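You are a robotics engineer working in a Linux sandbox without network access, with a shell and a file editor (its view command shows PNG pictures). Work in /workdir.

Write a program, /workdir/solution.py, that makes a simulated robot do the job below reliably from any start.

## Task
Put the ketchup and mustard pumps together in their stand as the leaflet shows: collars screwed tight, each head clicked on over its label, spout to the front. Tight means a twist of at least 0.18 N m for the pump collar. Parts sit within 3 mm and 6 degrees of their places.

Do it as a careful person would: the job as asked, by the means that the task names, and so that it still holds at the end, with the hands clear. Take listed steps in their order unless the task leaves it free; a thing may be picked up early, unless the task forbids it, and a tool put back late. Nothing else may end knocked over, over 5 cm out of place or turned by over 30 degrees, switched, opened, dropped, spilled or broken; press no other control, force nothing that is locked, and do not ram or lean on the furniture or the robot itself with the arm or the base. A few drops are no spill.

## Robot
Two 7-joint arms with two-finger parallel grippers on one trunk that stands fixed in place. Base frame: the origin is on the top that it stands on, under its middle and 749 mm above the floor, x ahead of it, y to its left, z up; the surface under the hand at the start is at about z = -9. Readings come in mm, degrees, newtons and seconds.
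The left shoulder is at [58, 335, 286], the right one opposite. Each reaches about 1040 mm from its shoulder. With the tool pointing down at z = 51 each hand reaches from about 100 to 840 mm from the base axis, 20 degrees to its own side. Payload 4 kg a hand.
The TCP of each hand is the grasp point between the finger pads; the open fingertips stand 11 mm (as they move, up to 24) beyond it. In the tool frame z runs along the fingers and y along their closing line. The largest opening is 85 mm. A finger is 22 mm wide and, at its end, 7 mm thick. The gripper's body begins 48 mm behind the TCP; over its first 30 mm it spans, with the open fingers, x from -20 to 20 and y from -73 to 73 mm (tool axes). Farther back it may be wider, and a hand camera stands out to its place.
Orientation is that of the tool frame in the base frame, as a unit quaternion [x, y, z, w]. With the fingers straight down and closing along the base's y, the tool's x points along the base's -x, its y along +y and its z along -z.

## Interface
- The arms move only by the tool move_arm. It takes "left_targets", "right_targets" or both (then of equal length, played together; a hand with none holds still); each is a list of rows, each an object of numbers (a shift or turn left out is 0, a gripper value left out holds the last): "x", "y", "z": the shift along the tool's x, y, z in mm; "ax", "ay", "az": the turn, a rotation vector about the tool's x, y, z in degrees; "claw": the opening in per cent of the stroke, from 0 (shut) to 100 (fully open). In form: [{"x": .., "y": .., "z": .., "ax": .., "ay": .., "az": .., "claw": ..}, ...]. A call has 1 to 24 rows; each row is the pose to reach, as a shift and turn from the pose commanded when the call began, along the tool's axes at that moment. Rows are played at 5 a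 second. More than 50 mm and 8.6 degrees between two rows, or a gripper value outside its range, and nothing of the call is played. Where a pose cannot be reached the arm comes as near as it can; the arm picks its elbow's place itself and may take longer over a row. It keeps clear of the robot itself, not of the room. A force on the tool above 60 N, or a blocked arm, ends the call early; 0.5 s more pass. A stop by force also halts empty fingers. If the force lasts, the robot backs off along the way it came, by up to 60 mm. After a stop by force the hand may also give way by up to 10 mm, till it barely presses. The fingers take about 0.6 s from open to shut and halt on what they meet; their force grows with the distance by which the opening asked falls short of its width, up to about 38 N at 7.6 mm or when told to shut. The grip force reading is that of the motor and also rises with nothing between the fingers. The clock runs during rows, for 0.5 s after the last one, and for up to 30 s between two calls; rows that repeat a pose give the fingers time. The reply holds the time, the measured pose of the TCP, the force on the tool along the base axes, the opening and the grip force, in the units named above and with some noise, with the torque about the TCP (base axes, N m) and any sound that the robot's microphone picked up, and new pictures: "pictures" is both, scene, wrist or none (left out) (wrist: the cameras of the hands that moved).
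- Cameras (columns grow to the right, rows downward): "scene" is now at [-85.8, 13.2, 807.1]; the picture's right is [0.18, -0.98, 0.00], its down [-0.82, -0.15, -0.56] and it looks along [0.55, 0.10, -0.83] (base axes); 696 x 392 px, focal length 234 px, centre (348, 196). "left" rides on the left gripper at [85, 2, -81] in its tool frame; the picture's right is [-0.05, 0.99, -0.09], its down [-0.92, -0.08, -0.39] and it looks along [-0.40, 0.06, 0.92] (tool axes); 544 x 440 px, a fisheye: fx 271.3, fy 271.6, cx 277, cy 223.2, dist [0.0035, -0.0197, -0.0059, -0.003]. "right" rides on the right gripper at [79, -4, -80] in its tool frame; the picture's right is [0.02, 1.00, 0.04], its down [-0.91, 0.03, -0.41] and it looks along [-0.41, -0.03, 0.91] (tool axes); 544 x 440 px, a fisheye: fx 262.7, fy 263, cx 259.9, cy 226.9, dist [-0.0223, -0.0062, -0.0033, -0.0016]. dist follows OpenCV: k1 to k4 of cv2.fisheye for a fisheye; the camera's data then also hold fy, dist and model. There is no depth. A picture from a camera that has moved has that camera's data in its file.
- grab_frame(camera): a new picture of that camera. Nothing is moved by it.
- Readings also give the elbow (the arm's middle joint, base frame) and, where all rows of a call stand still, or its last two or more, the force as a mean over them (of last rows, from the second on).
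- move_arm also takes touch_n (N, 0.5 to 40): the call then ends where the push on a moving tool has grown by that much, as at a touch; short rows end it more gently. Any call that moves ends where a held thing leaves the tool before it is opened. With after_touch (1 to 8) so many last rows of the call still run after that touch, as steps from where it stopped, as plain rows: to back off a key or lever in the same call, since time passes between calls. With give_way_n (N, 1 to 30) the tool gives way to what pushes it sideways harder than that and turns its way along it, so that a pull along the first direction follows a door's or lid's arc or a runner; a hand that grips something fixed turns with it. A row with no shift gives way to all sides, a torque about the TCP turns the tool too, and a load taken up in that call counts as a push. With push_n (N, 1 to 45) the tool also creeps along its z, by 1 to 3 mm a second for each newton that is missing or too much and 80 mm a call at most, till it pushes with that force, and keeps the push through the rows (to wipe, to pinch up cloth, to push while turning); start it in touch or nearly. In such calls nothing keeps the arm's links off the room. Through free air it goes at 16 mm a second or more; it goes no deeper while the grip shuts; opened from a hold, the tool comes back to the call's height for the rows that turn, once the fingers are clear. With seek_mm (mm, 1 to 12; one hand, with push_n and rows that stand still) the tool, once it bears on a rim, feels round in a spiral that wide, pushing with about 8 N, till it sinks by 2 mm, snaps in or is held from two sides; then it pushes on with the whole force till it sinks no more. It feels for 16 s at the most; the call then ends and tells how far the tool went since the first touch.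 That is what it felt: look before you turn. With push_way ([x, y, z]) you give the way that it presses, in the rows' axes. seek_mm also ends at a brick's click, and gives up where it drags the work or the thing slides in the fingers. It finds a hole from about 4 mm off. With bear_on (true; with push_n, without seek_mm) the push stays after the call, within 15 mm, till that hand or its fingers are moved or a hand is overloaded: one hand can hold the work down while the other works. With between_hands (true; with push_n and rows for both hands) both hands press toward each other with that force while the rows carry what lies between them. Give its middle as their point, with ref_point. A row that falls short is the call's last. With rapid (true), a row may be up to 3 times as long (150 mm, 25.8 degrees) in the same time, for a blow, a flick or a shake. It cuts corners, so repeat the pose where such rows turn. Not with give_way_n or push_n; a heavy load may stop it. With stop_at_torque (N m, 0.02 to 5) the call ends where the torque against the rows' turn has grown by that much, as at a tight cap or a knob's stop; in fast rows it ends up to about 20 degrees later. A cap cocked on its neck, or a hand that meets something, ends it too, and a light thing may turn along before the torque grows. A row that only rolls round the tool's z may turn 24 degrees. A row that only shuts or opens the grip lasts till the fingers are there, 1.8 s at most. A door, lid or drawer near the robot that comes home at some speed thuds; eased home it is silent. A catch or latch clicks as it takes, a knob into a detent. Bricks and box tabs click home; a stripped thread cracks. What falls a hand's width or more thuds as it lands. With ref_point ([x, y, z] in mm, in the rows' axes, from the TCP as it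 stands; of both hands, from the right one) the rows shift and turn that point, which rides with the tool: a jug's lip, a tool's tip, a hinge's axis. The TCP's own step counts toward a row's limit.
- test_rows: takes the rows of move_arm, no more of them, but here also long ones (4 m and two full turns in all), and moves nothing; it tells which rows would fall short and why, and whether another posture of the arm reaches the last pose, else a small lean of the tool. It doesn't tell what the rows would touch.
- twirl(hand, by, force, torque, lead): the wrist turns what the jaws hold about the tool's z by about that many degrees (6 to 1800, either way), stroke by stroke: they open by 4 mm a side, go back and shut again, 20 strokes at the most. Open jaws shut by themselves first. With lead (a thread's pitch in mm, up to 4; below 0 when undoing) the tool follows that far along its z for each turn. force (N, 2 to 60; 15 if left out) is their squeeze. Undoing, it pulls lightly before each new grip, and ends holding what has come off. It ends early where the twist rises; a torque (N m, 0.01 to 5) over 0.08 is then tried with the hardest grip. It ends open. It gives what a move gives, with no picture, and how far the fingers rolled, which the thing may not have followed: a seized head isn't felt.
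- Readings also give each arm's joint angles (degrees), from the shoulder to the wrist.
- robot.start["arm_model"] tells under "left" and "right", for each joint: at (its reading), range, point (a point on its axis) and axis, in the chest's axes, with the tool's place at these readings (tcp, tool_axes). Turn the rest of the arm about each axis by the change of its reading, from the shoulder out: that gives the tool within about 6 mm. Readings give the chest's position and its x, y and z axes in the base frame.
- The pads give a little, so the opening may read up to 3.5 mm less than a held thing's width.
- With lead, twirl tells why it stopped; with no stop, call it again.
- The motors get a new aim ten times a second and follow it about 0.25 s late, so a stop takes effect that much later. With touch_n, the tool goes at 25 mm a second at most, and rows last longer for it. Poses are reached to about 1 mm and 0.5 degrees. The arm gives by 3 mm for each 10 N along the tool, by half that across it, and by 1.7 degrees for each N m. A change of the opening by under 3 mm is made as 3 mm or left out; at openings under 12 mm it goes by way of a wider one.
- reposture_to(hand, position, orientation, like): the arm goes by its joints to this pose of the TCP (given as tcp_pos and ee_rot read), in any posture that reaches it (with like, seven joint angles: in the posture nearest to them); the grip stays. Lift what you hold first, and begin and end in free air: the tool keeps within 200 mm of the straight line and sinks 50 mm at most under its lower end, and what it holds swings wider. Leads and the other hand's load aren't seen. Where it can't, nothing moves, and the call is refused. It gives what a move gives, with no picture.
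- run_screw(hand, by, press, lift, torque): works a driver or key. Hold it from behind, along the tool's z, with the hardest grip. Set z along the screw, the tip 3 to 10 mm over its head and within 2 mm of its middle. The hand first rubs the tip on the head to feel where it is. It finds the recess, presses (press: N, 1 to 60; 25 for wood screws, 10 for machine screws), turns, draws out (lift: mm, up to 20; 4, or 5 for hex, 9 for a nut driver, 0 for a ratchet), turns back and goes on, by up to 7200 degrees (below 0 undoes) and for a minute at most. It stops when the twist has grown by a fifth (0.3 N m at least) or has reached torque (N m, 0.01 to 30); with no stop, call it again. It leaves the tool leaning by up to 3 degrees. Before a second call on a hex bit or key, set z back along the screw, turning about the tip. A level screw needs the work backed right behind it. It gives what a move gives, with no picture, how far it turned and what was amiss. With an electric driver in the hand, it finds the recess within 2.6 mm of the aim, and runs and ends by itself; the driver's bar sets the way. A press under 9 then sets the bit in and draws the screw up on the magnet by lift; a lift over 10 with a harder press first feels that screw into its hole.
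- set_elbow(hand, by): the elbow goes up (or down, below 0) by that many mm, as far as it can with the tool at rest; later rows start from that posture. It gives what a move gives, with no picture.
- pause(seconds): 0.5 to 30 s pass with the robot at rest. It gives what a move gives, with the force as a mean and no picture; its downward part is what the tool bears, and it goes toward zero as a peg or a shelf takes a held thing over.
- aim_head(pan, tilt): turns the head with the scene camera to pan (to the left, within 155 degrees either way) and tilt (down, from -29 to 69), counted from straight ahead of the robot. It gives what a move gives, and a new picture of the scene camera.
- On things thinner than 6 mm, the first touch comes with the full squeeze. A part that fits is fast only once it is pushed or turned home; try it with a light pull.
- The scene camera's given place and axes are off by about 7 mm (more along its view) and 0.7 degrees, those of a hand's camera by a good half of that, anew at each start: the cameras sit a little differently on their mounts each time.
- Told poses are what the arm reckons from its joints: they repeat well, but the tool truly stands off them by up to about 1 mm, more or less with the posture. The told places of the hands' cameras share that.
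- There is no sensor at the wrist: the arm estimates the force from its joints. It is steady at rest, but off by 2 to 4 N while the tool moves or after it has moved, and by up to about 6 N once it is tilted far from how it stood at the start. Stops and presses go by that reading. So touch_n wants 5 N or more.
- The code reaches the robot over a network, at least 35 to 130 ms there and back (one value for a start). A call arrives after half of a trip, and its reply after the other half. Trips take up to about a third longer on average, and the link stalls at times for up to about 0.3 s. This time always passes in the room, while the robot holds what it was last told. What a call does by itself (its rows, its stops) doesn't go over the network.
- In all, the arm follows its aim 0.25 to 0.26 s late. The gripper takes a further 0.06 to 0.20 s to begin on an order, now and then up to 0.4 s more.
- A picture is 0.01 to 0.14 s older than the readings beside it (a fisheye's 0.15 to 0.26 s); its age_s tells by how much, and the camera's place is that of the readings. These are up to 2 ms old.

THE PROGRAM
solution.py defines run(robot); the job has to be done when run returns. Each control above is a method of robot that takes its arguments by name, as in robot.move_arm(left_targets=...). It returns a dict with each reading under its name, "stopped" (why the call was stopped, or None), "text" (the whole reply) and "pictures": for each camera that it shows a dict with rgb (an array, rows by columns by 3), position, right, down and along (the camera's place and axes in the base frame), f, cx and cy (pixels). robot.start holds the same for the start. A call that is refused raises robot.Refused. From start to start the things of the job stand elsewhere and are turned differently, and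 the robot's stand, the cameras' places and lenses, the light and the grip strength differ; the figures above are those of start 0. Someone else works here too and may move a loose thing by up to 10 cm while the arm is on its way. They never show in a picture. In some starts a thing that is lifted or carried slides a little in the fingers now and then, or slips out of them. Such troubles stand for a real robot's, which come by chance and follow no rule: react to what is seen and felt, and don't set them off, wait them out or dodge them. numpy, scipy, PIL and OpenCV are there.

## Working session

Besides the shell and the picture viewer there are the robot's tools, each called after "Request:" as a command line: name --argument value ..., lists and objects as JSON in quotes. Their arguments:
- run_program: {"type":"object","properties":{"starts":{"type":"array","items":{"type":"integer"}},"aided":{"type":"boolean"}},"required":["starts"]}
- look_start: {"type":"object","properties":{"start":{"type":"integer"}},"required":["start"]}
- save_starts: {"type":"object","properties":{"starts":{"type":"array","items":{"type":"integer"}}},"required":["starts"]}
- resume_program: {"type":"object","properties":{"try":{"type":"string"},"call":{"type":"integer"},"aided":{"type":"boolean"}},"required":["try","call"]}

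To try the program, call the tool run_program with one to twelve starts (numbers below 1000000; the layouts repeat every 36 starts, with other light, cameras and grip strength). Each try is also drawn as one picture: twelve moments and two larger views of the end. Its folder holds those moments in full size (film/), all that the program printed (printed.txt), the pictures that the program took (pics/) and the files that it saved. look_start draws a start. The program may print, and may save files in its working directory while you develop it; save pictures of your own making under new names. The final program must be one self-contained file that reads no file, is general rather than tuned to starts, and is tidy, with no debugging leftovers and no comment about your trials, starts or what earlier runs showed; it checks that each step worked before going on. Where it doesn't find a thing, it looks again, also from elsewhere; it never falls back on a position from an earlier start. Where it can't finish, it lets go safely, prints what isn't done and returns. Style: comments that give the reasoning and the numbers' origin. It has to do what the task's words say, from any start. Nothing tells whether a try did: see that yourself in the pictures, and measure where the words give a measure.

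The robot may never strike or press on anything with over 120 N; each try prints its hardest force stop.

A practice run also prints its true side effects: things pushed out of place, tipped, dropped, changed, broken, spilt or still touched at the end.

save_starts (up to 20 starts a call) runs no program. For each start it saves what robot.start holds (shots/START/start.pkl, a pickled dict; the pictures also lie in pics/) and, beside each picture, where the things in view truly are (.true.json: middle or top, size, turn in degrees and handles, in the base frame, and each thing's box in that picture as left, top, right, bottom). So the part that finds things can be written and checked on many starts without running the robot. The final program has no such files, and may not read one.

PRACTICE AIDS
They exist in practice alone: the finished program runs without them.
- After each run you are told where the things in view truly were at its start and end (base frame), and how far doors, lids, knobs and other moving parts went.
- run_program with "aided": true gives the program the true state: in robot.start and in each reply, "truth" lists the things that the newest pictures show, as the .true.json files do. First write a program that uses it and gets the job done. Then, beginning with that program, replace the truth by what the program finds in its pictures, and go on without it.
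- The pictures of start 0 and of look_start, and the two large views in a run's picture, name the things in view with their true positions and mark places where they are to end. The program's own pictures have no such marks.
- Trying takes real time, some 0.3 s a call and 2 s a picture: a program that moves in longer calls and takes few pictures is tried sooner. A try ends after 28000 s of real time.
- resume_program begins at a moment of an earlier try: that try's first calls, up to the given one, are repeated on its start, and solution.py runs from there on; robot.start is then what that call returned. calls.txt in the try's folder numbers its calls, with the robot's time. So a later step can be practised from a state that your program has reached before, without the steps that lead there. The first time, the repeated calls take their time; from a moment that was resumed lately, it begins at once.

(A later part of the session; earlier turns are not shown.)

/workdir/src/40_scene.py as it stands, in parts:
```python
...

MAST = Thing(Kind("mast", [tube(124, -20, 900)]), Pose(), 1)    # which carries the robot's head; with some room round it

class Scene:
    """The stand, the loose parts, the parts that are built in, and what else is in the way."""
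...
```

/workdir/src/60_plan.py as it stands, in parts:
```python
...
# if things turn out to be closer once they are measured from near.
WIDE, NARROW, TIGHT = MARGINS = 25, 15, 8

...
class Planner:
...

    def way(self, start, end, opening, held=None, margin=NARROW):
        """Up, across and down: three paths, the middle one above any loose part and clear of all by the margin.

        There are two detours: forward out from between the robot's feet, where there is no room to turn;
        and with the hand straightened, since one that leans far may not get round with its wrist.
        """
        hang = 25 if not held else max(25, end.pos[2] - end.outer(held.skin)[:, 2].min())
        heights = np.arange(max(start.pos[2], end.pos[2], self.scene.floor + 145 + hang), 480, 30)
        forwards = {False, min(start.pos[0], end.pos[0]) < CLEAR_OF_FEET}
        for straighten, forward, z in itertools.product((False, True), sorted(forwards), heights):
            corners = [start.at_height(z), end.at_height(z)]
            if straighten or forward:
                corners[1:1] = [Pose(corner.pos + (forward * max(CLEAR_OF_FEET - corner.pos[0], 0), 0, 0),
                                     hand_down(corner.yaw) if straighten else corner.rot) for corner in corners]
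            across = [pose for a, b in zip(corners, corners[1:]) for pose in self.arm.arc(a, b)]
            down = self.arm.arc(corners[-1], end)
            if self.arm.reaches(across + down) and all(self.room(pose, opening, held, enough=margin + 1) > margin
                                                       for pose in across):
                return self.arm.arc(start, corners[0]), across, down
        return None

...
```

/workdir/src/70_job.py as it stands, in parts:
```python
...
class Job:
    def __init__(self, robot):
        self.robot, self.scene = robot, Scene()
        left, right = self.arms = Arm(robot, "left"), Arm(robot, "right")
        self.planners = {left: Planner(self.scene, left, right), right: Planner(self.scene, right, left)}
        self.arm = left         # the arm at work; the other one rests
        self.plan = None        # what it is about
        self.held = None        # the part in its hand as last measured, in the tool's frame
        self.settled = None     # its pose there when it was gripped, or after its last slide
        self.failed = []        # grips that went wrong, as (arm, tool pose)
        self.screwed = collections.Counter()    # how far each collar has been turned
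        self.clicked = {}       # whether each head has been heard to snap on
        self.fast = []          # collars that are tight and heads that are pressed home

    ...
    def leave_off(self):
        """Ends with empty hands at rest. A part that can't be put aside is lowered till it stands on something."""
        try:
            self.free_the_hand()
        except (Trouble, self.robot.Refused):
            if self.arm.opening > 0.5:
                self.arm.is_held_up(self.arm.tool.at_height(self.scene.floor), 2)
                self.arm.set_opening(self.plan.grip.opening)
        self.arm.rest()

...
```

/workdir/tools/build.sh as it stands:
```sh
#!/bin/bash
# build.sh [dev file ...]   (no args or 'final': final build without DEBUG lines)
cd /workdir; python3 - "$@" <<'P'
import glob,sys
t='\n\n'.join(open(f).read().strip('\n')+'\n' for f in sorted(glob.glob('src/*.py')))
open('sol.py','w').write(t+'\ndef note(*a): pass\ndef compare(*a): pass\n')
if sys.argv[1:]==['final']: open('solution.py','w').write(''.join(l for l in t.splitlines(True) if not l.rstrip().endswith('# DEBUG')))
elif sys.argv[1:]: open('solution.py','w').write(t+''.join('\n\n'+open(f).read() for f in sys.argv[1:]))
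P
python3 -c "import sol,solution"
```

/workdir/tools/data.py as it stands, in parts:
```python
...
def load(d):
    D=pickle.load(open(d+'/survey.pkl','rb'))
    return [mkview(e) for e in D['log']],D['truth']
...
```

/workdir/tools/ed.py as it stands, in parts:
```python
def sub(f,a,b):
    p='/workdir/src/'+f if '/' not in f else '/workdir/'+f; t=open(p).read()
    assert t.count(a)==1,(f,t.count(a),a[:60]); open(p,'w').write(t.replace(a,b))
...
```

```bash
cd /workdir && sed -n 325,352p runs/026_start21/calls.txt | tr '\n' ';'; echo; python3 - <<'E'
import glob,json,os
for f in sorted(glob.glob('runs/026_start21/pics/*.json'),key=lambda f:int(os.path.basename(f).split('_')[0])):
    d=json.load(open(f)); t=d.get('time_s',d.get('t'))
    n=int(os.path.basename(f).split('_')[0])
    if 315<n<385: print(os.path.basename(f),t,{k:d[k] for k in d if 'pos' in k})
E
grep -n PLAN runs/031_start93/log.txt | cut -c1-120; awk '/PLAN barrel/{c++} c==2' runs/031_start93/log.txt | grep -v "^    [a-z]* [xh]" | cut -c1-120 | head -40
```

```text
325 417.4 s move_arm;326 417.7 s test_rows;327 418.9 s move_arm;328 420.9 s move_arm;329 423.0 s move_arm;330 424.2 s move_arm;331 424.3 s test_rows;332 425.6 s move_arm;333 426.4 s move_arm;334 426.5 s test_rows;335 428.1 s move_arm;336 428.8 s move_arm;337 440.6 s test_rows;338 442.8 s move_arm;339 442.9 s test_rows;340 445.8 s move_arm;341 446.0 s test_rows;342 446.0 s test_rows;343 449.9 s move_arm;344 450.0 s test_rows;345 453.9 s move_arm;346 454.0 s test_rows;347 457.2 s move_arm;348 457.9 s move_arm;349 458.2 s test_rows;350 460.0 s move_arm;351 460.7 s move_arm;352 460.8 s test_rows;
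317_left.json None {'position': [412.0, -117.8, 387.1]}
320_left.json None {'position': [411.1, -116.3, 339.8]}
330_left.json None {'position': [411.9, -117.4, 275.4]}
333_left.json None {'position': [412.3, -116.9, 334.7]}
343_right.json None {'position': [696.7, -190.7, 259.5]}
346_right.json None {'position': [696.8, -191.7, 174.1]}
358_right.json None {'position': [425.3, 7.5, 332.4]}
361_right.json None {'position': [424.8, 7.5, 286.7]}
369_right.json None {'position': [423.6, 6.8, 284.1]}
372_right.json None {'position': [423.9, 6.6, 343.9]}
73:    PLAN jar right ketchup head cost 0.2 lean 0/0 width 56 open 70
110:    PLAN jar right mustard head cost 1.3 lean 8/8 width 56 open 70
147:    PLAN lid right ketchup head cost 0.2 lean 0/0 width 35 open 49
186:    PLAN lid right mustard head cost 0.4 lean 0/0 width 35 open 49
225:    PLAN barrel right ketchup head cost 0.1 lean 0/0 width 32 open 46
263:    PLAN barrel left mustard head cost 0.1 lean 0/0 width 32 open 46
304:    PLAN spring left mustard head cost 3.0 lean 24/24 width 18 open 32
340:    PLAN spring right ketchup head cost 0.5 lean 0/0 width 18 open 32
378:    PLAN plunger right mustard head cost 0.1 lean 0/0 width 12 open 26
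418:    PLAN plunger left ketchup head cost 0.0 lean 0/0 width 12 open 26
460:    PLAN collar left ketchup head cost 1.7 lean 8/8 width 44 open 58
516:    PLAN collar right mustard head cost 0.1 lean 0/0 width 44 open 58
575:    PLAN mustard head right mustard head cost 0.4 lean 2/0 width 34 open 48
637:    PLAN ketchup head right ketchup head cost 2.6 lean 2/0 width 34 open 48
    PLAN barrel left mustard head cost 0.1 lean 0/0 width 32 open 46
265 344.9 r move 4  [424.6, -127.0, 315.8] w 46.4 F [-2.2, 0.5, 1.5] 
267 348.6 r move 15  [368.1, -616.6, 327.7] w 46.4 F [-1.9, 0.7, 1.7] 
269 353.1 l move 19  [285.9, 13.9, 329.2] w 46.4 F [-0.6, -0.4, -0.8] 
271 354.9 l move 5  [285.9, 14.7, 234.4] w 46.4 F [-1.3, -1.0, 0.6] 
272 355.6 l move 1 {'pictures': 'wrist'} [286.2, 14.5, 235.1] w 46.4 F [-1.2, -1.0, 0.6] 
274 357.4 l move 5  [285.4, 15.3, 150.1] w 46.4 F [-1.8, 0.0, 1.0] 
275 358.2 l move 1 {'pictures': 'wrist'} [285.4, 15.3, 150.6] w 46.4 F [-1.7, 0.0, 0.9] 
277 359.6 l move 3  [285.4, 14.7, 140.1] w 46.4 F [-2.3, 0.0, 0.4] 
278 361.2 l move 5 {'touch_n': 8} [285.4, 14.8, 121.9] w 46.4 F [-1.5, -0.8, 0.6] 
279 363.1 l move 2  [285.4, 14.8, 121.9] w 31.9 F [-1.5, -0.8, 0.7] 
281 364.9 l move 5  [285.3, 15.1, 154.1] w 31.9 F [-1.0, 0.1, -2.3] 
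283 367.2 l move 7  [286.0, 14.3, 302.6] w 31.9 F [-0.6, -0.4, -2.4] 
285 369.1 l move 6  [371.3, -47.6, 301.2] w 31.9 F [-3.7, 0.0, -0.8] 
286 369.9 l move 1 {'pictures': 'wrist'} [370.9, -47.4, 301.7] w 31.9 F [-3.5, -0.3, -0.8] 
288 371.7 l move 4  [371.9, -46.6, 254.1] w 31.9 F [-2.2, -2.5, 0.0] 
289 372.5 l move 1 {'pictures': 'wrist'} [371.7, -46.6, 254.7] w 31.9 F [-2.2, -2.5, -0.2] 
291 374.1 l move 3  [371.0, -47.1, 247.9] w 31.9 F [-1.1, -1.5, -1.0] 
292 376.1 l move 7 {'touch_n': 8} [371.5, -47.3, 237.8] w 31.9 F [-0.6, -0.3, -0.9] 
293 380.4 l move 19 {'touch_n': 8} [371.2, -46.7, 143.2] w 31.9 F [-1.1, 0.1, 0.0] 
294 381.7 l move 3 {'touch_n': 8} [371.4, -47.3, 139.7] w 31.9 F [-0.8, 1.1, -0.6] 
    set in barrel (0, 0) short -0.1 let_go 3.4 False
295 382.9 l move 2  [371.4, -47.3, 139.7] w 46.7 F [-0.7, 1.1, 0.0] 
297 384.4 l move 4  [370.8, -47.0, 190.5] w 46.7 F [-2.0, -1.2, -1.6] 
298 385.2 l move 1 {'pictures': 'wrist'} [370.8, -47.0, 190.4] w 46.7 F [-2.0, -1.1, -1.7] 
300 386.7 l move 4  [371.8, -47.2, 249.6] w 46.7 F [-1.7, 0.2, -1.2] 
301 387.5 l move 1 {'pictures': 'wrist'} [371.9, -47.1, 249.1] w 46.7 F [-1.6, 0.3, -1.2] 
    SEATED barrel [ 0.1 -0.7 1.3] angle 0.0
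    PLAN spring left mustard head cost 3.0 lean 24/24 width 18 open 32
303 407.9 l move 12  [204.6, 293.1, 249.5] w 31.9 F [-1.4, 0.3, 0.3] 
305 409.4 l move 4  [205.8, 291.9, 176.9] w 31.9 F [-2.5, -0.4, 0.2] 
306 410.2 l move 1 {'pictures': 'wrist'} [205.8, 292.0, 176.6] w 31.9 F [-2.7, -0.5, 0.1] 
308 412.0 l move 5  [205.9, 292.2, 92.9] w 31.9 F [-2.9, 0.4, 0.5] 
309 412.8 l move 1 {'pictures': 'wrist'} [205.9, 292.2, 92.7] w 31.9 F [-2.9, 0.6, 0.4] 
311 414.3 l move 3  [205.8, 292.3, 82.1] w 31.9 F [-1.9, 0.3, 1.5] 
312 415.9 l move 5 {'touch_n': 8} [205.7, 292.6, 62.3] w 31.9 F [-2.2, -1.2, 1.9] 
313 417.1 l move 2  [205.6, 292.7, 62.0] w 16.3 F [-1.8, -1.6, 1.7] 
315 418.8 l move 5  [205.8, 293.2, 94.9] w 16.3 F [-2.9, 0.3, -2.2] 
317 421.1 l move 8  [205.8, 294.0, 256.0] w 16.3 F [-2.0, 0.5, -1.2] 
319 424.8 l move 15  [374.6, -53.7, 254.8] w 16.3 F [-2.1, 0.7, -0.2] 
```

```bash
cd /workdir && tools/build.sh final && awk 'length>120{print FILENAME": "FNR": "length}' solution.py; grep -n -i -E "debug|note\(|compare\(|trial|\brun [0-9]|start [0-9]|open\(|truth" solution.py; python3 - <<'E'
import ast,re,collections
src=open('solution.py').read(); t=ast.parse(src)
names=set()
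for n in ast.walk(t):
    if isinstance(n,(ast.FunctionDef,ast.ClassDef)): names.add(n.name)
    if isinstance(n,ast.Name) and isinstance(n.ctx,ast.Store): names.add(n.id)
    if isinstance(n,ast.Attribute) and isinstance(n.ctx,ast.Store): names.add(n.attr)
    if isinstance(n,(ast.Import,ast.ImportFrom)): names|={(a.asname or a.name) for a in n.names}
used={n.id for n in ast.walk(t) if isinstance(n,ast.Name) and isinstance(n.ctx,ast.Load)}|{n.attr for n in ast.walk(t) if isinstance(n,ast.Attribute) and isinstance(n.ctx,ast.Load)}
print('unused',sorted(names-used))
import builtins
args={a.arg for n in ast.walk(t) if isinstance(n,ast.arguments) for a in n.args+n.kwonlyargs+[x for x in (n.vararg,n.kwarg) if x]}|{n.name for n in ast.walk(t) if isinstance(n,ast.ExceptHandler)}
print('undefined',{n.id for n in ast.walk(t) if isinstance(n,ast.Name)}-names-args-set(dir(builtins)))
E
wc -l solution.py; sed -n 1,62p solution.py; sed -n '/^# -* pictures/,/^# -* shapes/p' solution.py | head -5; cat src/10_view.py src/15_calib.py | grep -v DEBUG
```

```text
solution.py: 803: 121
unused ['TIGHT', 'WIDE', '_', '__call__', '__init__', '__matmul__']
undefined set()
1954 solution.py
"""Assemble the ketchup and mustard pumps in their stand.

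Both hands first survey the table from above. The pictures tell how the cameras truly sit, and
shapes laid onto their edges give the stand, its labels and every part. Then one arm at a time
builds in jars, lids, barrels, springs, plungers, collars and heads, in the leaflet's order. Each
part is measured before it is gripped, in the fingers and in its seat, and is lowered by feel.
After any setback the robot looks where things are now, and goes on from there.

Units are mm, degrees and newtons; places are in the base frame unless a name says otherwise.
"""
import collections
import functools
import itertools

import cv2
import numpy as np
from scipy import ndimage
from scipy.spatial.transform import Rotation

UP = np.array([0.0, 0.0, 1.0])


class Trouble(Exception):
    """A step did not work out; the message says what was seen or felt."""


# ---------------------------------------------------------------- frames

def turn(vector):
    """Rotation matrix of a rotation vector in degrees."""
    return cv2.Rodrigues(np.radians(np.asarray(vector, float)))[0]


def turn_vector(rot):
    return Rotation.from_matrix(rot).as_rotvec(degrees=True)


def about_z(angle):
    return turn([0, 0, angle])


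def about_x(angle):
    return turn([angle, 0, 0])


def about_y(angle):
    return turn([0, angle, 0])


def heading(vector):
    return np.degrees(np.arctan2(vector[1], vector[0]))


def wrap(angle, period=360):
    return (angle + period / 2) % period - period / 2


def norm(vectors):
    return np.linalg.norm(vectors, axis=-1)


def unit(vectors):
# ---------------------------------------------------------------- pictures

LENS_ANGLE = 1.0    # rad; the fisheye pictures are black from a little beyond this on


# ---------------------------------------------------------------- pictures

LENS_ANGLE = 1.0    # rad; the fisheye pictures are black from a little beyond this on


class View:
    """A picture of a hand's fisheye camera, with the pose and the opening of that hand."""

    def __init__(self, side, picture, tool, opening):
        self.side, self.tool, self.opening = side, tool, opening
        self.rgb = np.ascontiguousarray(picture["rgb"], np.uint8)
        axes = np.array([picture["right"], picture["down"], picture["along"]], float).T
        self.told = Pose(picture["position"], Rotation.from_matrix(axes).as_matrix())
        self.camera, self.white = self.told, None
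        self.focal = np.array([picture["f"], picture["fy"]], float)
        # The told centre counts from the picture's corner, OpenCV from the first pixel's middle.
        self.centre = np.array([picture["cx"], picture["cy"]], float) - 0.5
        self.dist = np.array(picture["dist"], float)

    def _stretch(self, angle):
        k, a2 = self.dist, angle * angle
        return 1 + a2 * (k[0] + a2 * (k[1] + a2 * (k[2] + a2 * k[3])))

    def pixels(self, points):
        """Where base-frame points show. The lens ends near 1.2 rad; the cap keeps its model sane."""
        local = self.camera.inner(points)
        radius = np.hypot(local[..., 0], local[..., 1]) + 1e-9
        angle = np.minimum(np.arctan2(radius, local[..., 2]), 1.35)
        return self.centre + self.focal * local[..., :2] * (angle * self._stretch(angle) / radius)[..., None]

    def rays(self, pixels):
        """Unit lines of sight through pixels, in the camera's axes."""
        flat = (pixels - self.centre) / self.focal
        angle = radius = norm(flat)
        for _ in range(8):
            angle = np.minimum(radius / self._stretch(angle), 1.35)
        return np.concatenate([unit(flat) * np.sin(angle)[..., None], np.cos(angle)[..., None]], -1)

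    def colours(self, pixels):
        """Colours at a two-dimensional array of pixel places; a well lit white thing gives about 1."""
        return cv2.remap(self.rgb, pixels.astype(np.float32), None, cv2.INTER_CUBIC) / self.white

    def ribs(self, pixels, stride):
        """In place of the colours: how much they waver within a stride (in pixels), both ahead and behind."""
        colours = np.array([self.colours(pixels + share * stride) for share in np.linspace(-1, 1, 15)])
        wavering = abs(np.diff(colours, axis=0))
        return np.minimum(wavering[:7].sum(0), wavering[7:].sum(0))

    def free_distance(self):
        """For each pixel, how far it is from the hand, the lens's circle and the picture's border."""
        rows, columns = np.indices(self.rgb.shape[:2])
        radius = norm((np.stack([columns, rows], -1) - self.centre) / self.focal)
        mask = (radius < LENS_ANGLE * self._stretch(LENS_ANGLE)).astype(np.uint8)
        mask[[0, -1]] = mask[:, [0, -1]] = 0
        for piece in hand_pieces(round(self.opening))[:PIECES_IN_SIGHT]:
            cv2.fillConvexPoly(mask, cv2.convexHull(np.rint(self.pixels(self.tool.outer(piece))).astype(np.int32)), 0)
        return cv2.distanceTransform(mask, cv2.DIST_L2, 3)

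    def shows(self, pixels, margin=3):
        """Whether the room shows at these pixel places."""
        columns, rows = np.moveaxis(np.clip(np.rint(pixels).astype(int), 0, np.array(self.rgb.shape[1::-1]) - 1), -1, 0)
        return self.free_distance[rows, columns] > margin


def ramp(value, none, full):
    return np.clip((value - none) / (full - none), 0, 1)


class Tone:
    """A family of colours: a hue (red over green, green over blue), its play, and a range of brightness."""

    def __init__(self, hue, play, darkest, brightest):
        self.hue, self.play, self.darkest, self.brightest = hue, play, darkest, brightest

    def __call__(self, colours):
        """How well colours belong to the family, from 0 to 1."""
        red, green, blue = np.moveaxis(colours, -1, 0)
        level = np.maximum(np.maximum(red, green), blue)
        off = ((red - green) / (level + 0.1) - self.hue[0]) ** 2 + ((green - blue) / (level + 0.1) - self.hue[1]) ** 2
        return (np.exp(-off / (2 * self.play ** 2))
                * ramp(level, self.darkest - 0.2, self.darkest) * ramp(level, self.brightest + 0.2, self.brightest))


WHITE = Tone((0, 0), 0.1, 0.75, 9)
STEEL = Tone((0.02, 0.02), 0.1, 0.5, 9)
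COILS = Tone((0.03, 0.06), 0.12, 0.5, 9)    # steel with the table showing through
DARK = Tone((0, 0), 0.12, 0, 0.5)
TEAL = Tone((-0.26, -0.07), 0.13, 0.2, 9)
YELLOW = Tone((0.15, 0.62), 0.2, 0.5, 9)
RED = Tone((0.62, 0.03), 0.2, 0.4, 9)
# ---------------------------------------------------------------- where the cameras truly sit

def ray_gaps(pos_a, ray_a, pos_b, ray_b):
    """The angle (rad) by which two lines of sight miss each other."""
    base = unit(pos_b - pos_a)
    normal_a, normal_b = np.cross(base, ray_a), np.cross(base, ray_b)
    return (normal_a * ray_b).sum(-1) / np.sqrt((normal_a ** 2 + normal_b ** 2).sum(-1))


def matched_rays(views):
    """Spots that two pictures share, as (numbers of the two views, the two rays in camera axes)."""
    sift = cv2.SIFT_create(nfeatures=1200, contrastThreshold=0.015, enable_precise_upscale=True)
    spots = []
    for view in views:
        keys, looks = sift.detectAndCompute(cv2.cvtColor(view.rgb, cv2.COLOR_RGB2GRAY),
                                            (view.free_distance > 12).astype(np.uint8))
        if looks is None:
            keys, looks = [], np.zeros((0, 128), np.float32)
        spots.append((view.rays(np.array([key.pt for key in keys]).reshape(-1, 2)), unit(np.sqrt(looks))))
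    pairs, rays = [], []
    for a, b in itertools.combinations(range(len(views)), 2):
        (rays_a, looks_a), (rays_b, looks_b) = spots[a], spots[b]
        cam_a, cam_b = views[a].told, views[b].told
        if min(len(rays_a), len(rays_b)) < 2 or not 40 < norm(cam_a.pos - cam_b.pos) < 400:
            continue
        likeness = looks_a @ looks_b.T
        best = likeness.argmax(1)
        second, first = np.partition(likeness, -2, axis=1)[:, -2:].T
        # Mutual and clearly best, and within the 1.5 degrees that the told poses may be off.
        good = (likeness.argmax(0)[best] == np.arange(len(best))) & (1 - first < 0.6 * (1 - second))
        good &= abs(ray_gaps(cam_a.pos, rays_a @ cam_a.rot.T, cam_b.pos, rays_b[best] @ cam_b.rot.T)) < 0.026
        pairs.append(np.tile([a, b], (good.sum(), 1)))
        rays.append(np.stack([rays_a[good], rays_b[best[good]]], 1))
    return np.vstack(pairs), np.vstack(rays)


def calibrate(views, pairs, rays):
    """Each hand's camera correction (a Pose in the told camera's frame) that makes the views agree.

    The told places are off by some 4 mm and 0.4 degrees, far more than the parts' play. Each view
    may also stray a little by itself, as the arm stands up to 1 mm off what it reckons.
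    """
    sides = sorted({view.side for view in views})
    hand_of = np.array([sides.index(view.side) for view in views])
    told_pos, told_rot = np.array([v.told.pos for v in views]), np.array([v.told.rot for v in views])
    spread = np.array([[4, 4, 6, .4, .4, .4]] * len(sides) + [[.25, .25, .25, .03, .03, .03]] * len(views))

    def gaps(offsets):
        """offsets: shift and turn of the first and of the second camera of every pair."""
        ends = []
        for end, offset in enumerate(offsets):
            pos = told_pos + np.einsum("nij,nj->ni", told_rot, offset[:, :3])
            rot = told_rot @ Rotation.from_rotvec(offset[:, 3:], degrees=True).as_matrix()
            ends += [pos[pairs[:, end]], np.einsum("nij,nj->ni", rot[pairs[:, end]], rays[:, end])]
        return ray_gaps(*ends)

    state, each = np.zeros_like(spread), np.arange(len(pairs))
    for noise in (8e-3, 4e-3, 2e-3, 1e-3, 1e-3, 1e-3, 1e-3, 1e-3):   # rad; 1e-3 is a quarter pixel
        offset = state[hand_of] + state[len(sides):]
        gap = gaps([offset, offset])
        slopes = np.zeros((len(pairs),) + state.shape)
        for end, axis in itertools.product(range(2), range(6)):
            nudged = [offset + 0.01 * np.eye(6)[axis] * (k == end) for k in range(2)]
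            slope = (gaps(nudged) - gap) / 0.01
            slopes[each, hand_of[pairs[:, end]], axis] += slope
            slopes[each, len(sides) + pairs[:, end], axis] += slope
        slopes = slopes.reshape(len(pairs), -1)
        weighted = slopes.T / (noise ** 2 + gap ** 2) / 2
        prior = spread.ravel() ** -2
        state -= np.linalg.solve(weighted @ slopes + np.diag(prior),
                                 weighted @ gap + prior * state.ravel()).reshape(state.shape)
    return {side: Pose(offset[:3], turn(offset[3:])) for side, offset in zip(sides, state)}


def crossings(views, pairs, rays):
    """The points where matched lines of sight meet, to a pixel and at an angle of 6 degrees or more."""
    eye_a, eye_b = np.array([view.camera.pos for view in views])[pairs.T]
    ray_a, ray_b = np.einsum("nkij,nkj->kni", np.array([view.camera.rot for view in views])[pairs], rays)
    normal = np.cross(ray_a, ray_b)
    distance = (np.cross(eye_b - eye_a, ray_b) * normal).sum(1) / (normal ** 2).sum(1)
    good = (abs(ray_gaps(eye_a, ray_a, eye_b, ray_b)) < 0.003) & (norm(normal) > 0.1) & (distance > 0)
    return (eye_a + distance[:, None] * ray_a)[good]


def white_of(views):
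    """What a camera makes of white: the cast of its brighter greys, at the level that 5 % of all pixels pass."""
    colours = np.vstack([view.rgb[view.free_distance > 3][::7] for view in views]).astype(float) + 0.5
    cast = np.ones(3)
    for _ in range(4):
        low, high = (colours / cast).min(1), (colours / cast).max(1)
        grey = (low > 0.78 * high) & (colours.max(1) < 245)
        grey &= low >= np.median(low[grey])
        cast = np.median(colours[grey] / colours[grey].mean(1, keepdims=True), 0)
    return (cast * np.percentile((colours / cast).min(1), 95)).astype(np.float32)
```

```bash
cd /workdir && cat src/20_shapes.py src/30_fit.py src/35_find.py | grep -v DEBUG
```

```text
# ---------------------------------------------------------------- shapes

EDGE_STEP = 3.0     # mm between the points that stand for an edge: about three pixels


class Outline:
    """A rectangle with round corners, in plan; given one size only, a circle."""

    def __init__(self, length, width=None, corner=0.3, at=(0, 0)):
        self.radius = length / 2 if width is None else corner
        self.half = np.array([length, width or length]) / 2
        self.at = np.array(at, float)
        angles = np.radians(np.arange(2.5, 360, 5))
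        outward = np.stack([np.cos(angles), np.sin(angles)], -1)
        self.corners = self.at + np.sign(outward) * (self.half - self.radius) + self.radius * outward
        loop = np.vstack([self.corners, self.corners[:1]])
        self.points, self.tangents = spread_along(loop, min(EDGE_STEP, length / 6))

    def distance(self, points):
        """Distance in plan, below 0 inside."""
        beyond = abs(points[..., :2] - self.at) - self.half + self.radius
        x, y = beyond[..., 0], beyond[..., 1]
        return np.hypot(np.maximum(x, 0), np.maximum(y, 0)) + np.minimum(np.maximum(x, y), 0) - self.radius


def spread_along(line, step):
    """Evenly spread points on a line of straight pieces, and the line's direction at each."""
    run = np.r_[0, np.cumsum(norm(np.diff(line, axis=0)))]
    count = max(round(run[-1] / step), 1)
    places = (np.arange(count) + 0.5) * run[-1] / count
    behind, ahead = (np.stack([np.interp(places + d, run, axis) for axis in np.transpose(line)], -1) for d in (-.2, .2))
    return (behind + ahead) / 2, unit(ahead - behind)


def lifted(plan, z):
    return np.concatenate([plan, np.broadcast_to(z, plan.shape[:-1])[..., None]], -1)


class Prism:
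    """An outline drawn up from one height to another, with holes in its top."""

    def __init__(self, outline, bottom, top, *holes):
        self.outline, self.bottom, self.top, self.holes = outline, bottom, top, holes
        self.rims = np.vstack([lifted(outline.points, z) for z in (bottom, top)])

    def distance(self, points):
        plan = np.max([self.outline.distance(points)] + [-hole.distance(points) for hole in self.holes], 0)
        rise = np.maximum(points[..., 2] - self.top, self.bottom - points[..., 2])
        return np.hypot(np.maximum(plan, 0), np.maximum(rise, 0)) + np.minimum(np.maximum(plan, rise), 0)

    def edges(self, eye):
        """The rims and the two flanks seen from eye, each as points, directions, and the way into the material."""
        found = []
        for outline, sense in [(self.outline, 1)] + [(hole, -1) for hole in self.holes]:
            tangents = lifted(outline.tangents, 0)
            found.append((lifted(outline.points, self.top), tangents, sense * np.cross(UP, tangents)))
        found.append((lifted(self.outline.points, self.bottom), found[0][1], UP))
        if self.outline.distance(eye) > 0:
            middle, sight = self.outline.at - eye[:2], self.outline.corners - eye[:2]
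            aside = np.arctan2(sight @ [-middle[1], middle[0]], sight @ middle)
            for foot in self.outline.corners[[aside.argmin(), aside.argmax()]]:
                points, tangents = spread_along([[*foot, self.bottom], [*foot, self.top]], EDGE_STEP)
                found.append((points, tangents, lifted(unit(self.outline.at - foot), 0)))
        return found

    def hides(self, eye, points):
        """Which points lie behind the prism: a sight is tried at its two levels and where it is nearest."""
        sight = eye - points + 1e-9
        levels = (np.array([[self.bottom + 0.3], [self.top - 0.3]]) - points[:, 2]) / sight[:, 2]
        enter, leave = np.clip(np.sort(levels, 0), 0, 1)
        nearest = ((self.outline.at - points[:, :2]) * sight[:, :2]).sum(1) / (sight[:, :2] ** 2).sum(1)
        shares = np.stack([enter, leave, np.clip(nearest, enter, leave), np.minimum(enter + 0.02, leave)])
        passed = points + shares[..., None] * sight
        hidden = (leave > enter) & (self.outline.distance(passed).min(0) < -0.3)
        for hole in self.holes:
            hidden &= hole.distance(passed[:2]).max(0) > 0
        return hidden


class Wire:
    """A round rod bent along a line; what shows of it are its two flanks."""

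    def __init__(self, line, thickness):
        self.points, self.tangents = spread_along(line, EDGE_STEP)
        self.radius = thickness / 2

    def edges(self, eye):
        aside = unit(np.cross(self.tangents, eye - self.points))
        return [(self.points + sense * self.radius * aside, self.tangents, -sense * aside) for sense in (1, -1)]
# ---------------------------------------------------------------- laying a shape onto pictures

class EdgeSearch:
    """What the pictures show across a thing's edges.

    For each edge point: peaks says how much like an edge of this thing the picture is at each of
    the steps (pixels outward), and slopes by how many pixels the point moves outward when the
    thing shifts (3), turns (3) and grows (1, per cent) in the given frame.
    """

    def __init__(self, things, views, others, frame, reach):
        self.steps = np.arange(-reach, reach + 0.1, 0.5)
        found = [self._search(thing, view, [other for other in (*things, *others) if other is not thing], frame)
                 for thing in things for view in views]
        self.slopes, self.weights, self.usual, self.peaks, self.places = map(np.concatenate, zip(*found))

    def _search(self, thing, view, others, frame):
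        points, tangents, inward = thing.edges(view.camera.pos, others)
        shown = view.shows(view.pixels(points), 2)
        points, tangents, inward = points[shown], tangents[shown], inward[shown]
        if not len(points):
            return np.zeros((0, 7)), *np.zeros((2, 0)), *np.zeros((2, 0, len(self.steps)))
        pixels = view.pixels(points)
        lens = (view.pixels(points[:, None] + 0.1 * np.eye(3)) - pixels[:, None]) / 0.1
        along = np.einsum("ni,nij->nj", tangents, lens)
        across = unit(along)[:, ::-1] * [1, -1]
        across *= np.where(np.einsum("ni,nij,nj->n", inward, lens, across) > 0, -1, 1)[:, None]
        pull, lever = np.einsum("nij,nj->ni", lens, across) @ frame.rot, frame.inner(points)
        growth = (pull * (lever - frame.inner(thing.pose.pos))).sum(1) / 100
        slopes = np.c_[pull, np.radians(np.cross(lever, pull)), growth]
        # An edge seen end on, or from far, gives fewer independent pixels than it has points.
        weights = np.minimum(norm(along) * EDGE_STEP / 3, 1.5)

        line = pixels[:, None] + self.steps[:, None] * across[:, None]
        before, middle, after = (view.colours(line + side * unit(along)[:, None]) for side in (-1, 0, 1))
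        if thing.ribbed:
            before = middle = after = view.ribs(line, thing.pose.rot[:, 2] @ lens[:, None] * COIL_PITCH)
        colours = ndimage.gaussian_filter1d((before + middle + after) / 3, 1.0, axis=1)
        rise = norm(np.gradient(colours, 0.5, axis=1))
        lengthwise = ndimage.gaussian_filter1d(norm(after - before) / 2, 1.0, axis=1)
        # Contrast counts against the brightness there, so that black on dark teal has its say.
        contrast = np.maximum(rise - lengthwise, 0) / (colours.max(-1) + 0.3)
        inside = 0.4 + 0.6 * np.roll(thing.kind.tone(colours), 3, axis=1)
        if thing.ribbed:    # stripes within, and none without
            within, without = (np.roll(colours.max(-1), steps, axis=1) for steps in (3, -4))
            inside = ramp(within / (without + 0.03), 1, 2.5)
        lower, upper = np.roll(rise, 1, axis=1), np.roll(rise, -1, axis=1)
        is_peak = (rise > lower) & (rise >= upper) & view.shows(line, 2) & (abs(self.steps) < self.steps[-1] - 1)
        peaks = is_peak * contrast / (contrast + 0.04) * inside
        places = self.steps + 0.25 * is_peak * (upper - lower) / np.maximum(2 * rise - lower - upper, 1e-9)
        return slopes, weights, np.full(len(points), thing.kind.distinct), peaks, places

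    def likeness(self, play):
        """peaks, each widened by play pixels."""
        offsets = np.arange(-int(2 * play), int(2 * play) + 1) / 2
        return ndimage.grey_dilation(self.peaks, structure=-(offsets[None] / play) ** 2, mode="constant")

    def best_change(self, spread):
        """The change that most edges speak for: random tries within the spread, drawn ever closer round the best."""
        dice = np.random.default_rng(0)
        tries = dice.normal(size=(1200, 7)) * np.linspace(0, 1.6, 1200)[:, None] ** 0.5
        for play, scatter in ((4, 0.3), (3, 0.15), (2, 0.07), (1.5, 0)):
            columns = np.clip(np.rint(2 * (self.slopes @ (tries * spread).T - self.steps[0])), 0, len(self.steps) - 1)
            votes = self.weights @ np.take_along_axis(self.likeness(play), columns.astype(int), 1)
            best = tries[np.argsort((tries[:, spread > 0] ** 2).sum(1) / 2 - votes)[:20]]
            tries = np.repeat(best, 20, 0) + scatter * dice.normal(size=(400, 7))
        return best[0] * spread

    def nearest_peaks(self, change):
        misses = self.places - (self.slopes @ change)[:, None]
        worth = self.peaks * np.exp(-(misses / 1.3) ** 2)
        chosen = np.arange(len(worth)), worth.argmax(1)
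        return misses[chosen], worth[chosen]

    def refine(self, change, spread, so_far):
        """Least squares on the nearest peaks. A point counts as good to a pixel only, as neighbours err alike."""
        slopes, held = self.slopes * spread, np.where(spread > 0, spread, 1)
        for _ in range(4):
            misses, worth = self.nearest_peaks(change)
            weighted = slopes.T * self.weights * worth
            change = change + spread * np.linalg.solve(weighted @ slopes + np.eye(7),
                                                       weighted @ misses - (so_far + change) / held)
        return change

    def support(self, change):
        """The share of the expected edges that the pictures show, against the usual share."""
        return self.weights @ (self.nearest_peaks(change)[1] / self.usual) / (self.weights.sum() + 5)


def fit(thing, views, others, shift, angle=(0, 0, 0), size=0, frame=None, riders=()):
    """The thing moved to where its edges lie best on the pictures, and its support there (about 1 if it is real).

    shift, angle and size (per cent) say how far it may be off, as one standard deviation, in the
    given frame or else about its own middle. Riders move with the thing, and their edges count too.
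    """
    frame = frame or Pose(thing.middle, about_z(heading(thing.pose.rot[:, 1]) - 90))
    spread, so_far = np.array([*shift, *angle, size], float), np.zeros(7)
    for reach in (24, 5, 5):
        search = EdgeSearch([thing, *riders], views, others, frame, reach)
        change = search.refine(search.best_change(spread) if reach > 5 else np.zeros(7), spread, so_far)
        move = frame @ Pose(change[:3], turn(change[3:6])) @ frame.inverse()
        thing = Thing(thing.kind, move @ thing.pose, thing.scale * (1 + change[6] / 100))
        riders = [rider.at(move @ rider.pose) for rider in riders]
        frame, so_far = frame.shifted(frame.rot @ change[:3]), so_far + change
    return thing, search.support(change)
# ---------------------------------------------------------------- finding things

def edge_field(picture):
    """Edge strength (0 to 1) times the cosine and the sine of twice the edge's angle, so that stray edges cancel."""
    rows, columns = (cv2.Sobel(picture, -1, *order, scale=1 / 8).reshape(*picture.shape[:2], -1)
                     for order in ((0, 1), (1, 0)))
    rr, cc, rc = (np.einsum("ijk,ijk->ij", a, b) for a, b in ((rows, rows), (columns, columns), (rows, columns)))
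    return np.stack([rr - cc, 2 * rc]) / (rr + cc + 0.035 ** 2)


def unexplained(view, things):
    """The pixels of a view that show the room but none of the given things."""
    mask = (view.free_distance > 4).astype(np.uint8)
    for thing in things:
        for solid in thing.kind.solids:
            pixels = view.pixels(thing.outer(solid.rims))
            cv2.fillConvexPoly(mask, cv2.convexHull(np.rint(pixels).astype(np.int32)), 0)
    return cv2.erode(mask, np.ones((5, 5), np.uint8))


def merged_level(views, masks, grid, z, tone):
    """All views laid onto the level z. Only what truly is at that height agrees in tone and edges."""
    total, weight = np.zeros((3,) + grid.shape[:2], np.float32), np.full(grid.shape[:2], 0.15, np.float32)
    for view, mask in zip(views, masks):
        near = [np.flatnonzero(abs(line - middle) < 440)
                for line, middle in zip((grid[:, 0, 0], grid[0, :, 1]), view.camera.pos)]
        if min(map(len, near)) > 3:
            window = np.s_[near[0][0]:near[0][-1], near[1][0]:near[1][-1]]
            points = lifted(grid[window], z)
            pixels = view.pixels(points).astype(np.float32)
            colours = view.colours(pixels)
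            steepness = unit(view.camera.pos - points)[..., 2] ** 3     # steep views are sharper and less hidden
            share = cv2.remap(mask, pixels, None, cv2.INTER_NEAREST) * steepness.astype(np.float32)
            total[(..., *window)] += share * np.concatenate([tone(colours)[None], edge_field(colours)])
            weight[window] += share
    return total / weight


def section_kernels(thing, z, step):
    """What merged_level should show round a thing at the origin: its tone within, not without, and its edges."""
    count = int((norm(thing.skin[:, :2]).max() + 8) / step)
    line = (np.arange(-count, count + 1, 0.5) - 0.25) * step
    inside = thing.distance(lifted(np.stack(np.meshgrid(line, line, indexing="ij"), -1), z)) < 0
    inside = cv2.resize(inside.astype(np.float32), None, fx=0.5, fy=0.5, interpolation=cv2.INTER_AREA)
    filled = ndimage.binary_fill_holes(inside > 0)
    band = ndimage.binary_dilation(filled, iterations=4) & ~ndimage.binary_dilation(filled)
    blob, edges = inside / inside.sum() - band / band.sum(), edge_field(0.05 * inside)
    if thing.ribbed:
        edges = np.multiply.outer(about_z(2 * heading(thing.pose.rot[:, 2]))[:2, 0], blob)
    return np.concatenate([blob[None], edges / np.hypot(*edges).sum()]).astype(np.float32)


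def likely_places(sample, views, known, low, high, count):
    """Copies of the sample, which stands at the origin, at the places and turns that the views speak for most."""
    kind, step = sample.kind, 2.0 if sample.kind.radius < 50 else 3.0
    grid = np.stack(np.meshgrid(*(np.arange(a, b, step) for a, b in zip(low, high)), indexing="ij"), -1)
    masks = [unexplained(view, known) for view in views]
    heights = [sample.outer(UP * cut)[2] for cut in kind.cuts]
    if sample.fallen:   # a round thing shows its outline at its middle, a box at its top
        heights = [sample.skin[:, 2].max() - 1 if kind is JAR else sample.middle[2]]
    levels = [merged_level(views, masks, grid, z, kind.tone) for z in heights]
    turned = [sample.at(Pose(rot=about_z(yaw)) @ sample.pose)
              for yaw in range(0, 360 if sample.fallen else kind.symmetry or 1, 6)]
    best, which = np.zeros(grid.shape[:2], np.float32), np.zeros(grid.shape[:2], int)
    for number, thing in enumerate(turned):
        tone, *edges = np.mean([[cv2.filter2D(field, -1, kernel)
                                 for field, kernel in zip(level, section_kernels(thing, z, step))]
                                for level, z in zip(levels, heights)], 0)
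        score = np.maximum(tone + 0.15, 0) * (sum(edges) + 0.03)
        which[score > best] = number
        best = np.maximum(best, score)
    found = []
    while len(found) < count and best.max() > 0:
        cell = np.unravel_index(best.argmax(), best.shape)
        thing = turned[which[cell]]
        found.append(thing.at(thing.pose.shifted(lifted(grid[cell], 0))))
        best[norm(grid - grid[cell]) < 8 + kind.radius / 2] = 0
    return found
```

```bash
cd /workdir && python3 - <<'E'
import sys; sys.path.insert(0,'tools')
from ed import *
sub('40_scene.py','''    # which carries the robot's head; with some room round it''','''    # of the robot's head, with some room round it''')
sub('60_plan.py','''WIDE, NARROW, TIGHT = MARGINS = 25, 15, 8''','''MARGINS = 25, 15, 8''')
sub('60_plan.py','''margin=NARROW''','''margin=MARGINS[1]''')
sub('70_job.py','''        self.robot, self.scene = robot, Scene()
''','''        self.scene = Scene()
        self.troubles = Trouble, robot.Refused, ValueError  # the last is numpy's, on pictures with nothing to go by
''')
p='src/70_job.py'; t=open(p).read(); t=t.replace('(Trouble, self.robot.Refused)','self.troubles'); assert 'self.robot' not in t; open(p,'w').write(t)
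E
tools/build.sh final && awk 'length>120{print FILENAME": "FNR": "length}' solution.py; grep -n -i -E "debug|note\(|compare\(|truth" solution.py; cp solution.py solution_032.py; tail -42 solution.py
```

```text
                        self.scene.pumps[bay].append(self.held.at(seat))
            self.held = None
        return spots

    def recover(self, setbacks):
        """After a setback: finds out where things are now, near the hand at first, then all over the table."""
        for spot in self.free_the_hand()[::-1] or [self.arm.tool.pos]:
            self.look_round(spot)
        if any(map(self.scene.missing, PARTS)) or setbacks % 3 == 0:
            self.scene.take_stock(self.survey(3 * (setbacks % 4)))

    def leave_off(self):
        """Ends with empty hands at rest. A part that can't be put aside is lowered till it stands on something."""
        try:
            self.free_the_hand()
        except self.troubles:
            if self.arm.opening > 0.5:
                self.arm.is_held_up(self.arm.tool.at_height(self.scene.floor), 2)
                self.arm.set_opening(self.plan.grip.opening)
        self.arm.rest()

    def do(self):
        setbacks = 0
        while self.to_do() and setbacks < SETBACKS_IN_A_ROW:
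            try:
                if setbacks and self.scene.stand:
                    self.recover(setbacks)
                self.to_do()[0][1]()
                setbacks = 0
            except self.troubles as trouble:
                print(f"Setback: {trouble}.")
                setbacks += 1
        try:
            self.leave_off()
        except self.troubles as trouble:
            print(f"The {self.arm.side} hand can't be put to rest: {trouble}.")
        left = [wording for wording, _ in self.to_do()]
        print(f"Not done: {'; '.join(left)}." if left else "Both pumps are put together.")


def run(robot):
    Job(robot).do()
```

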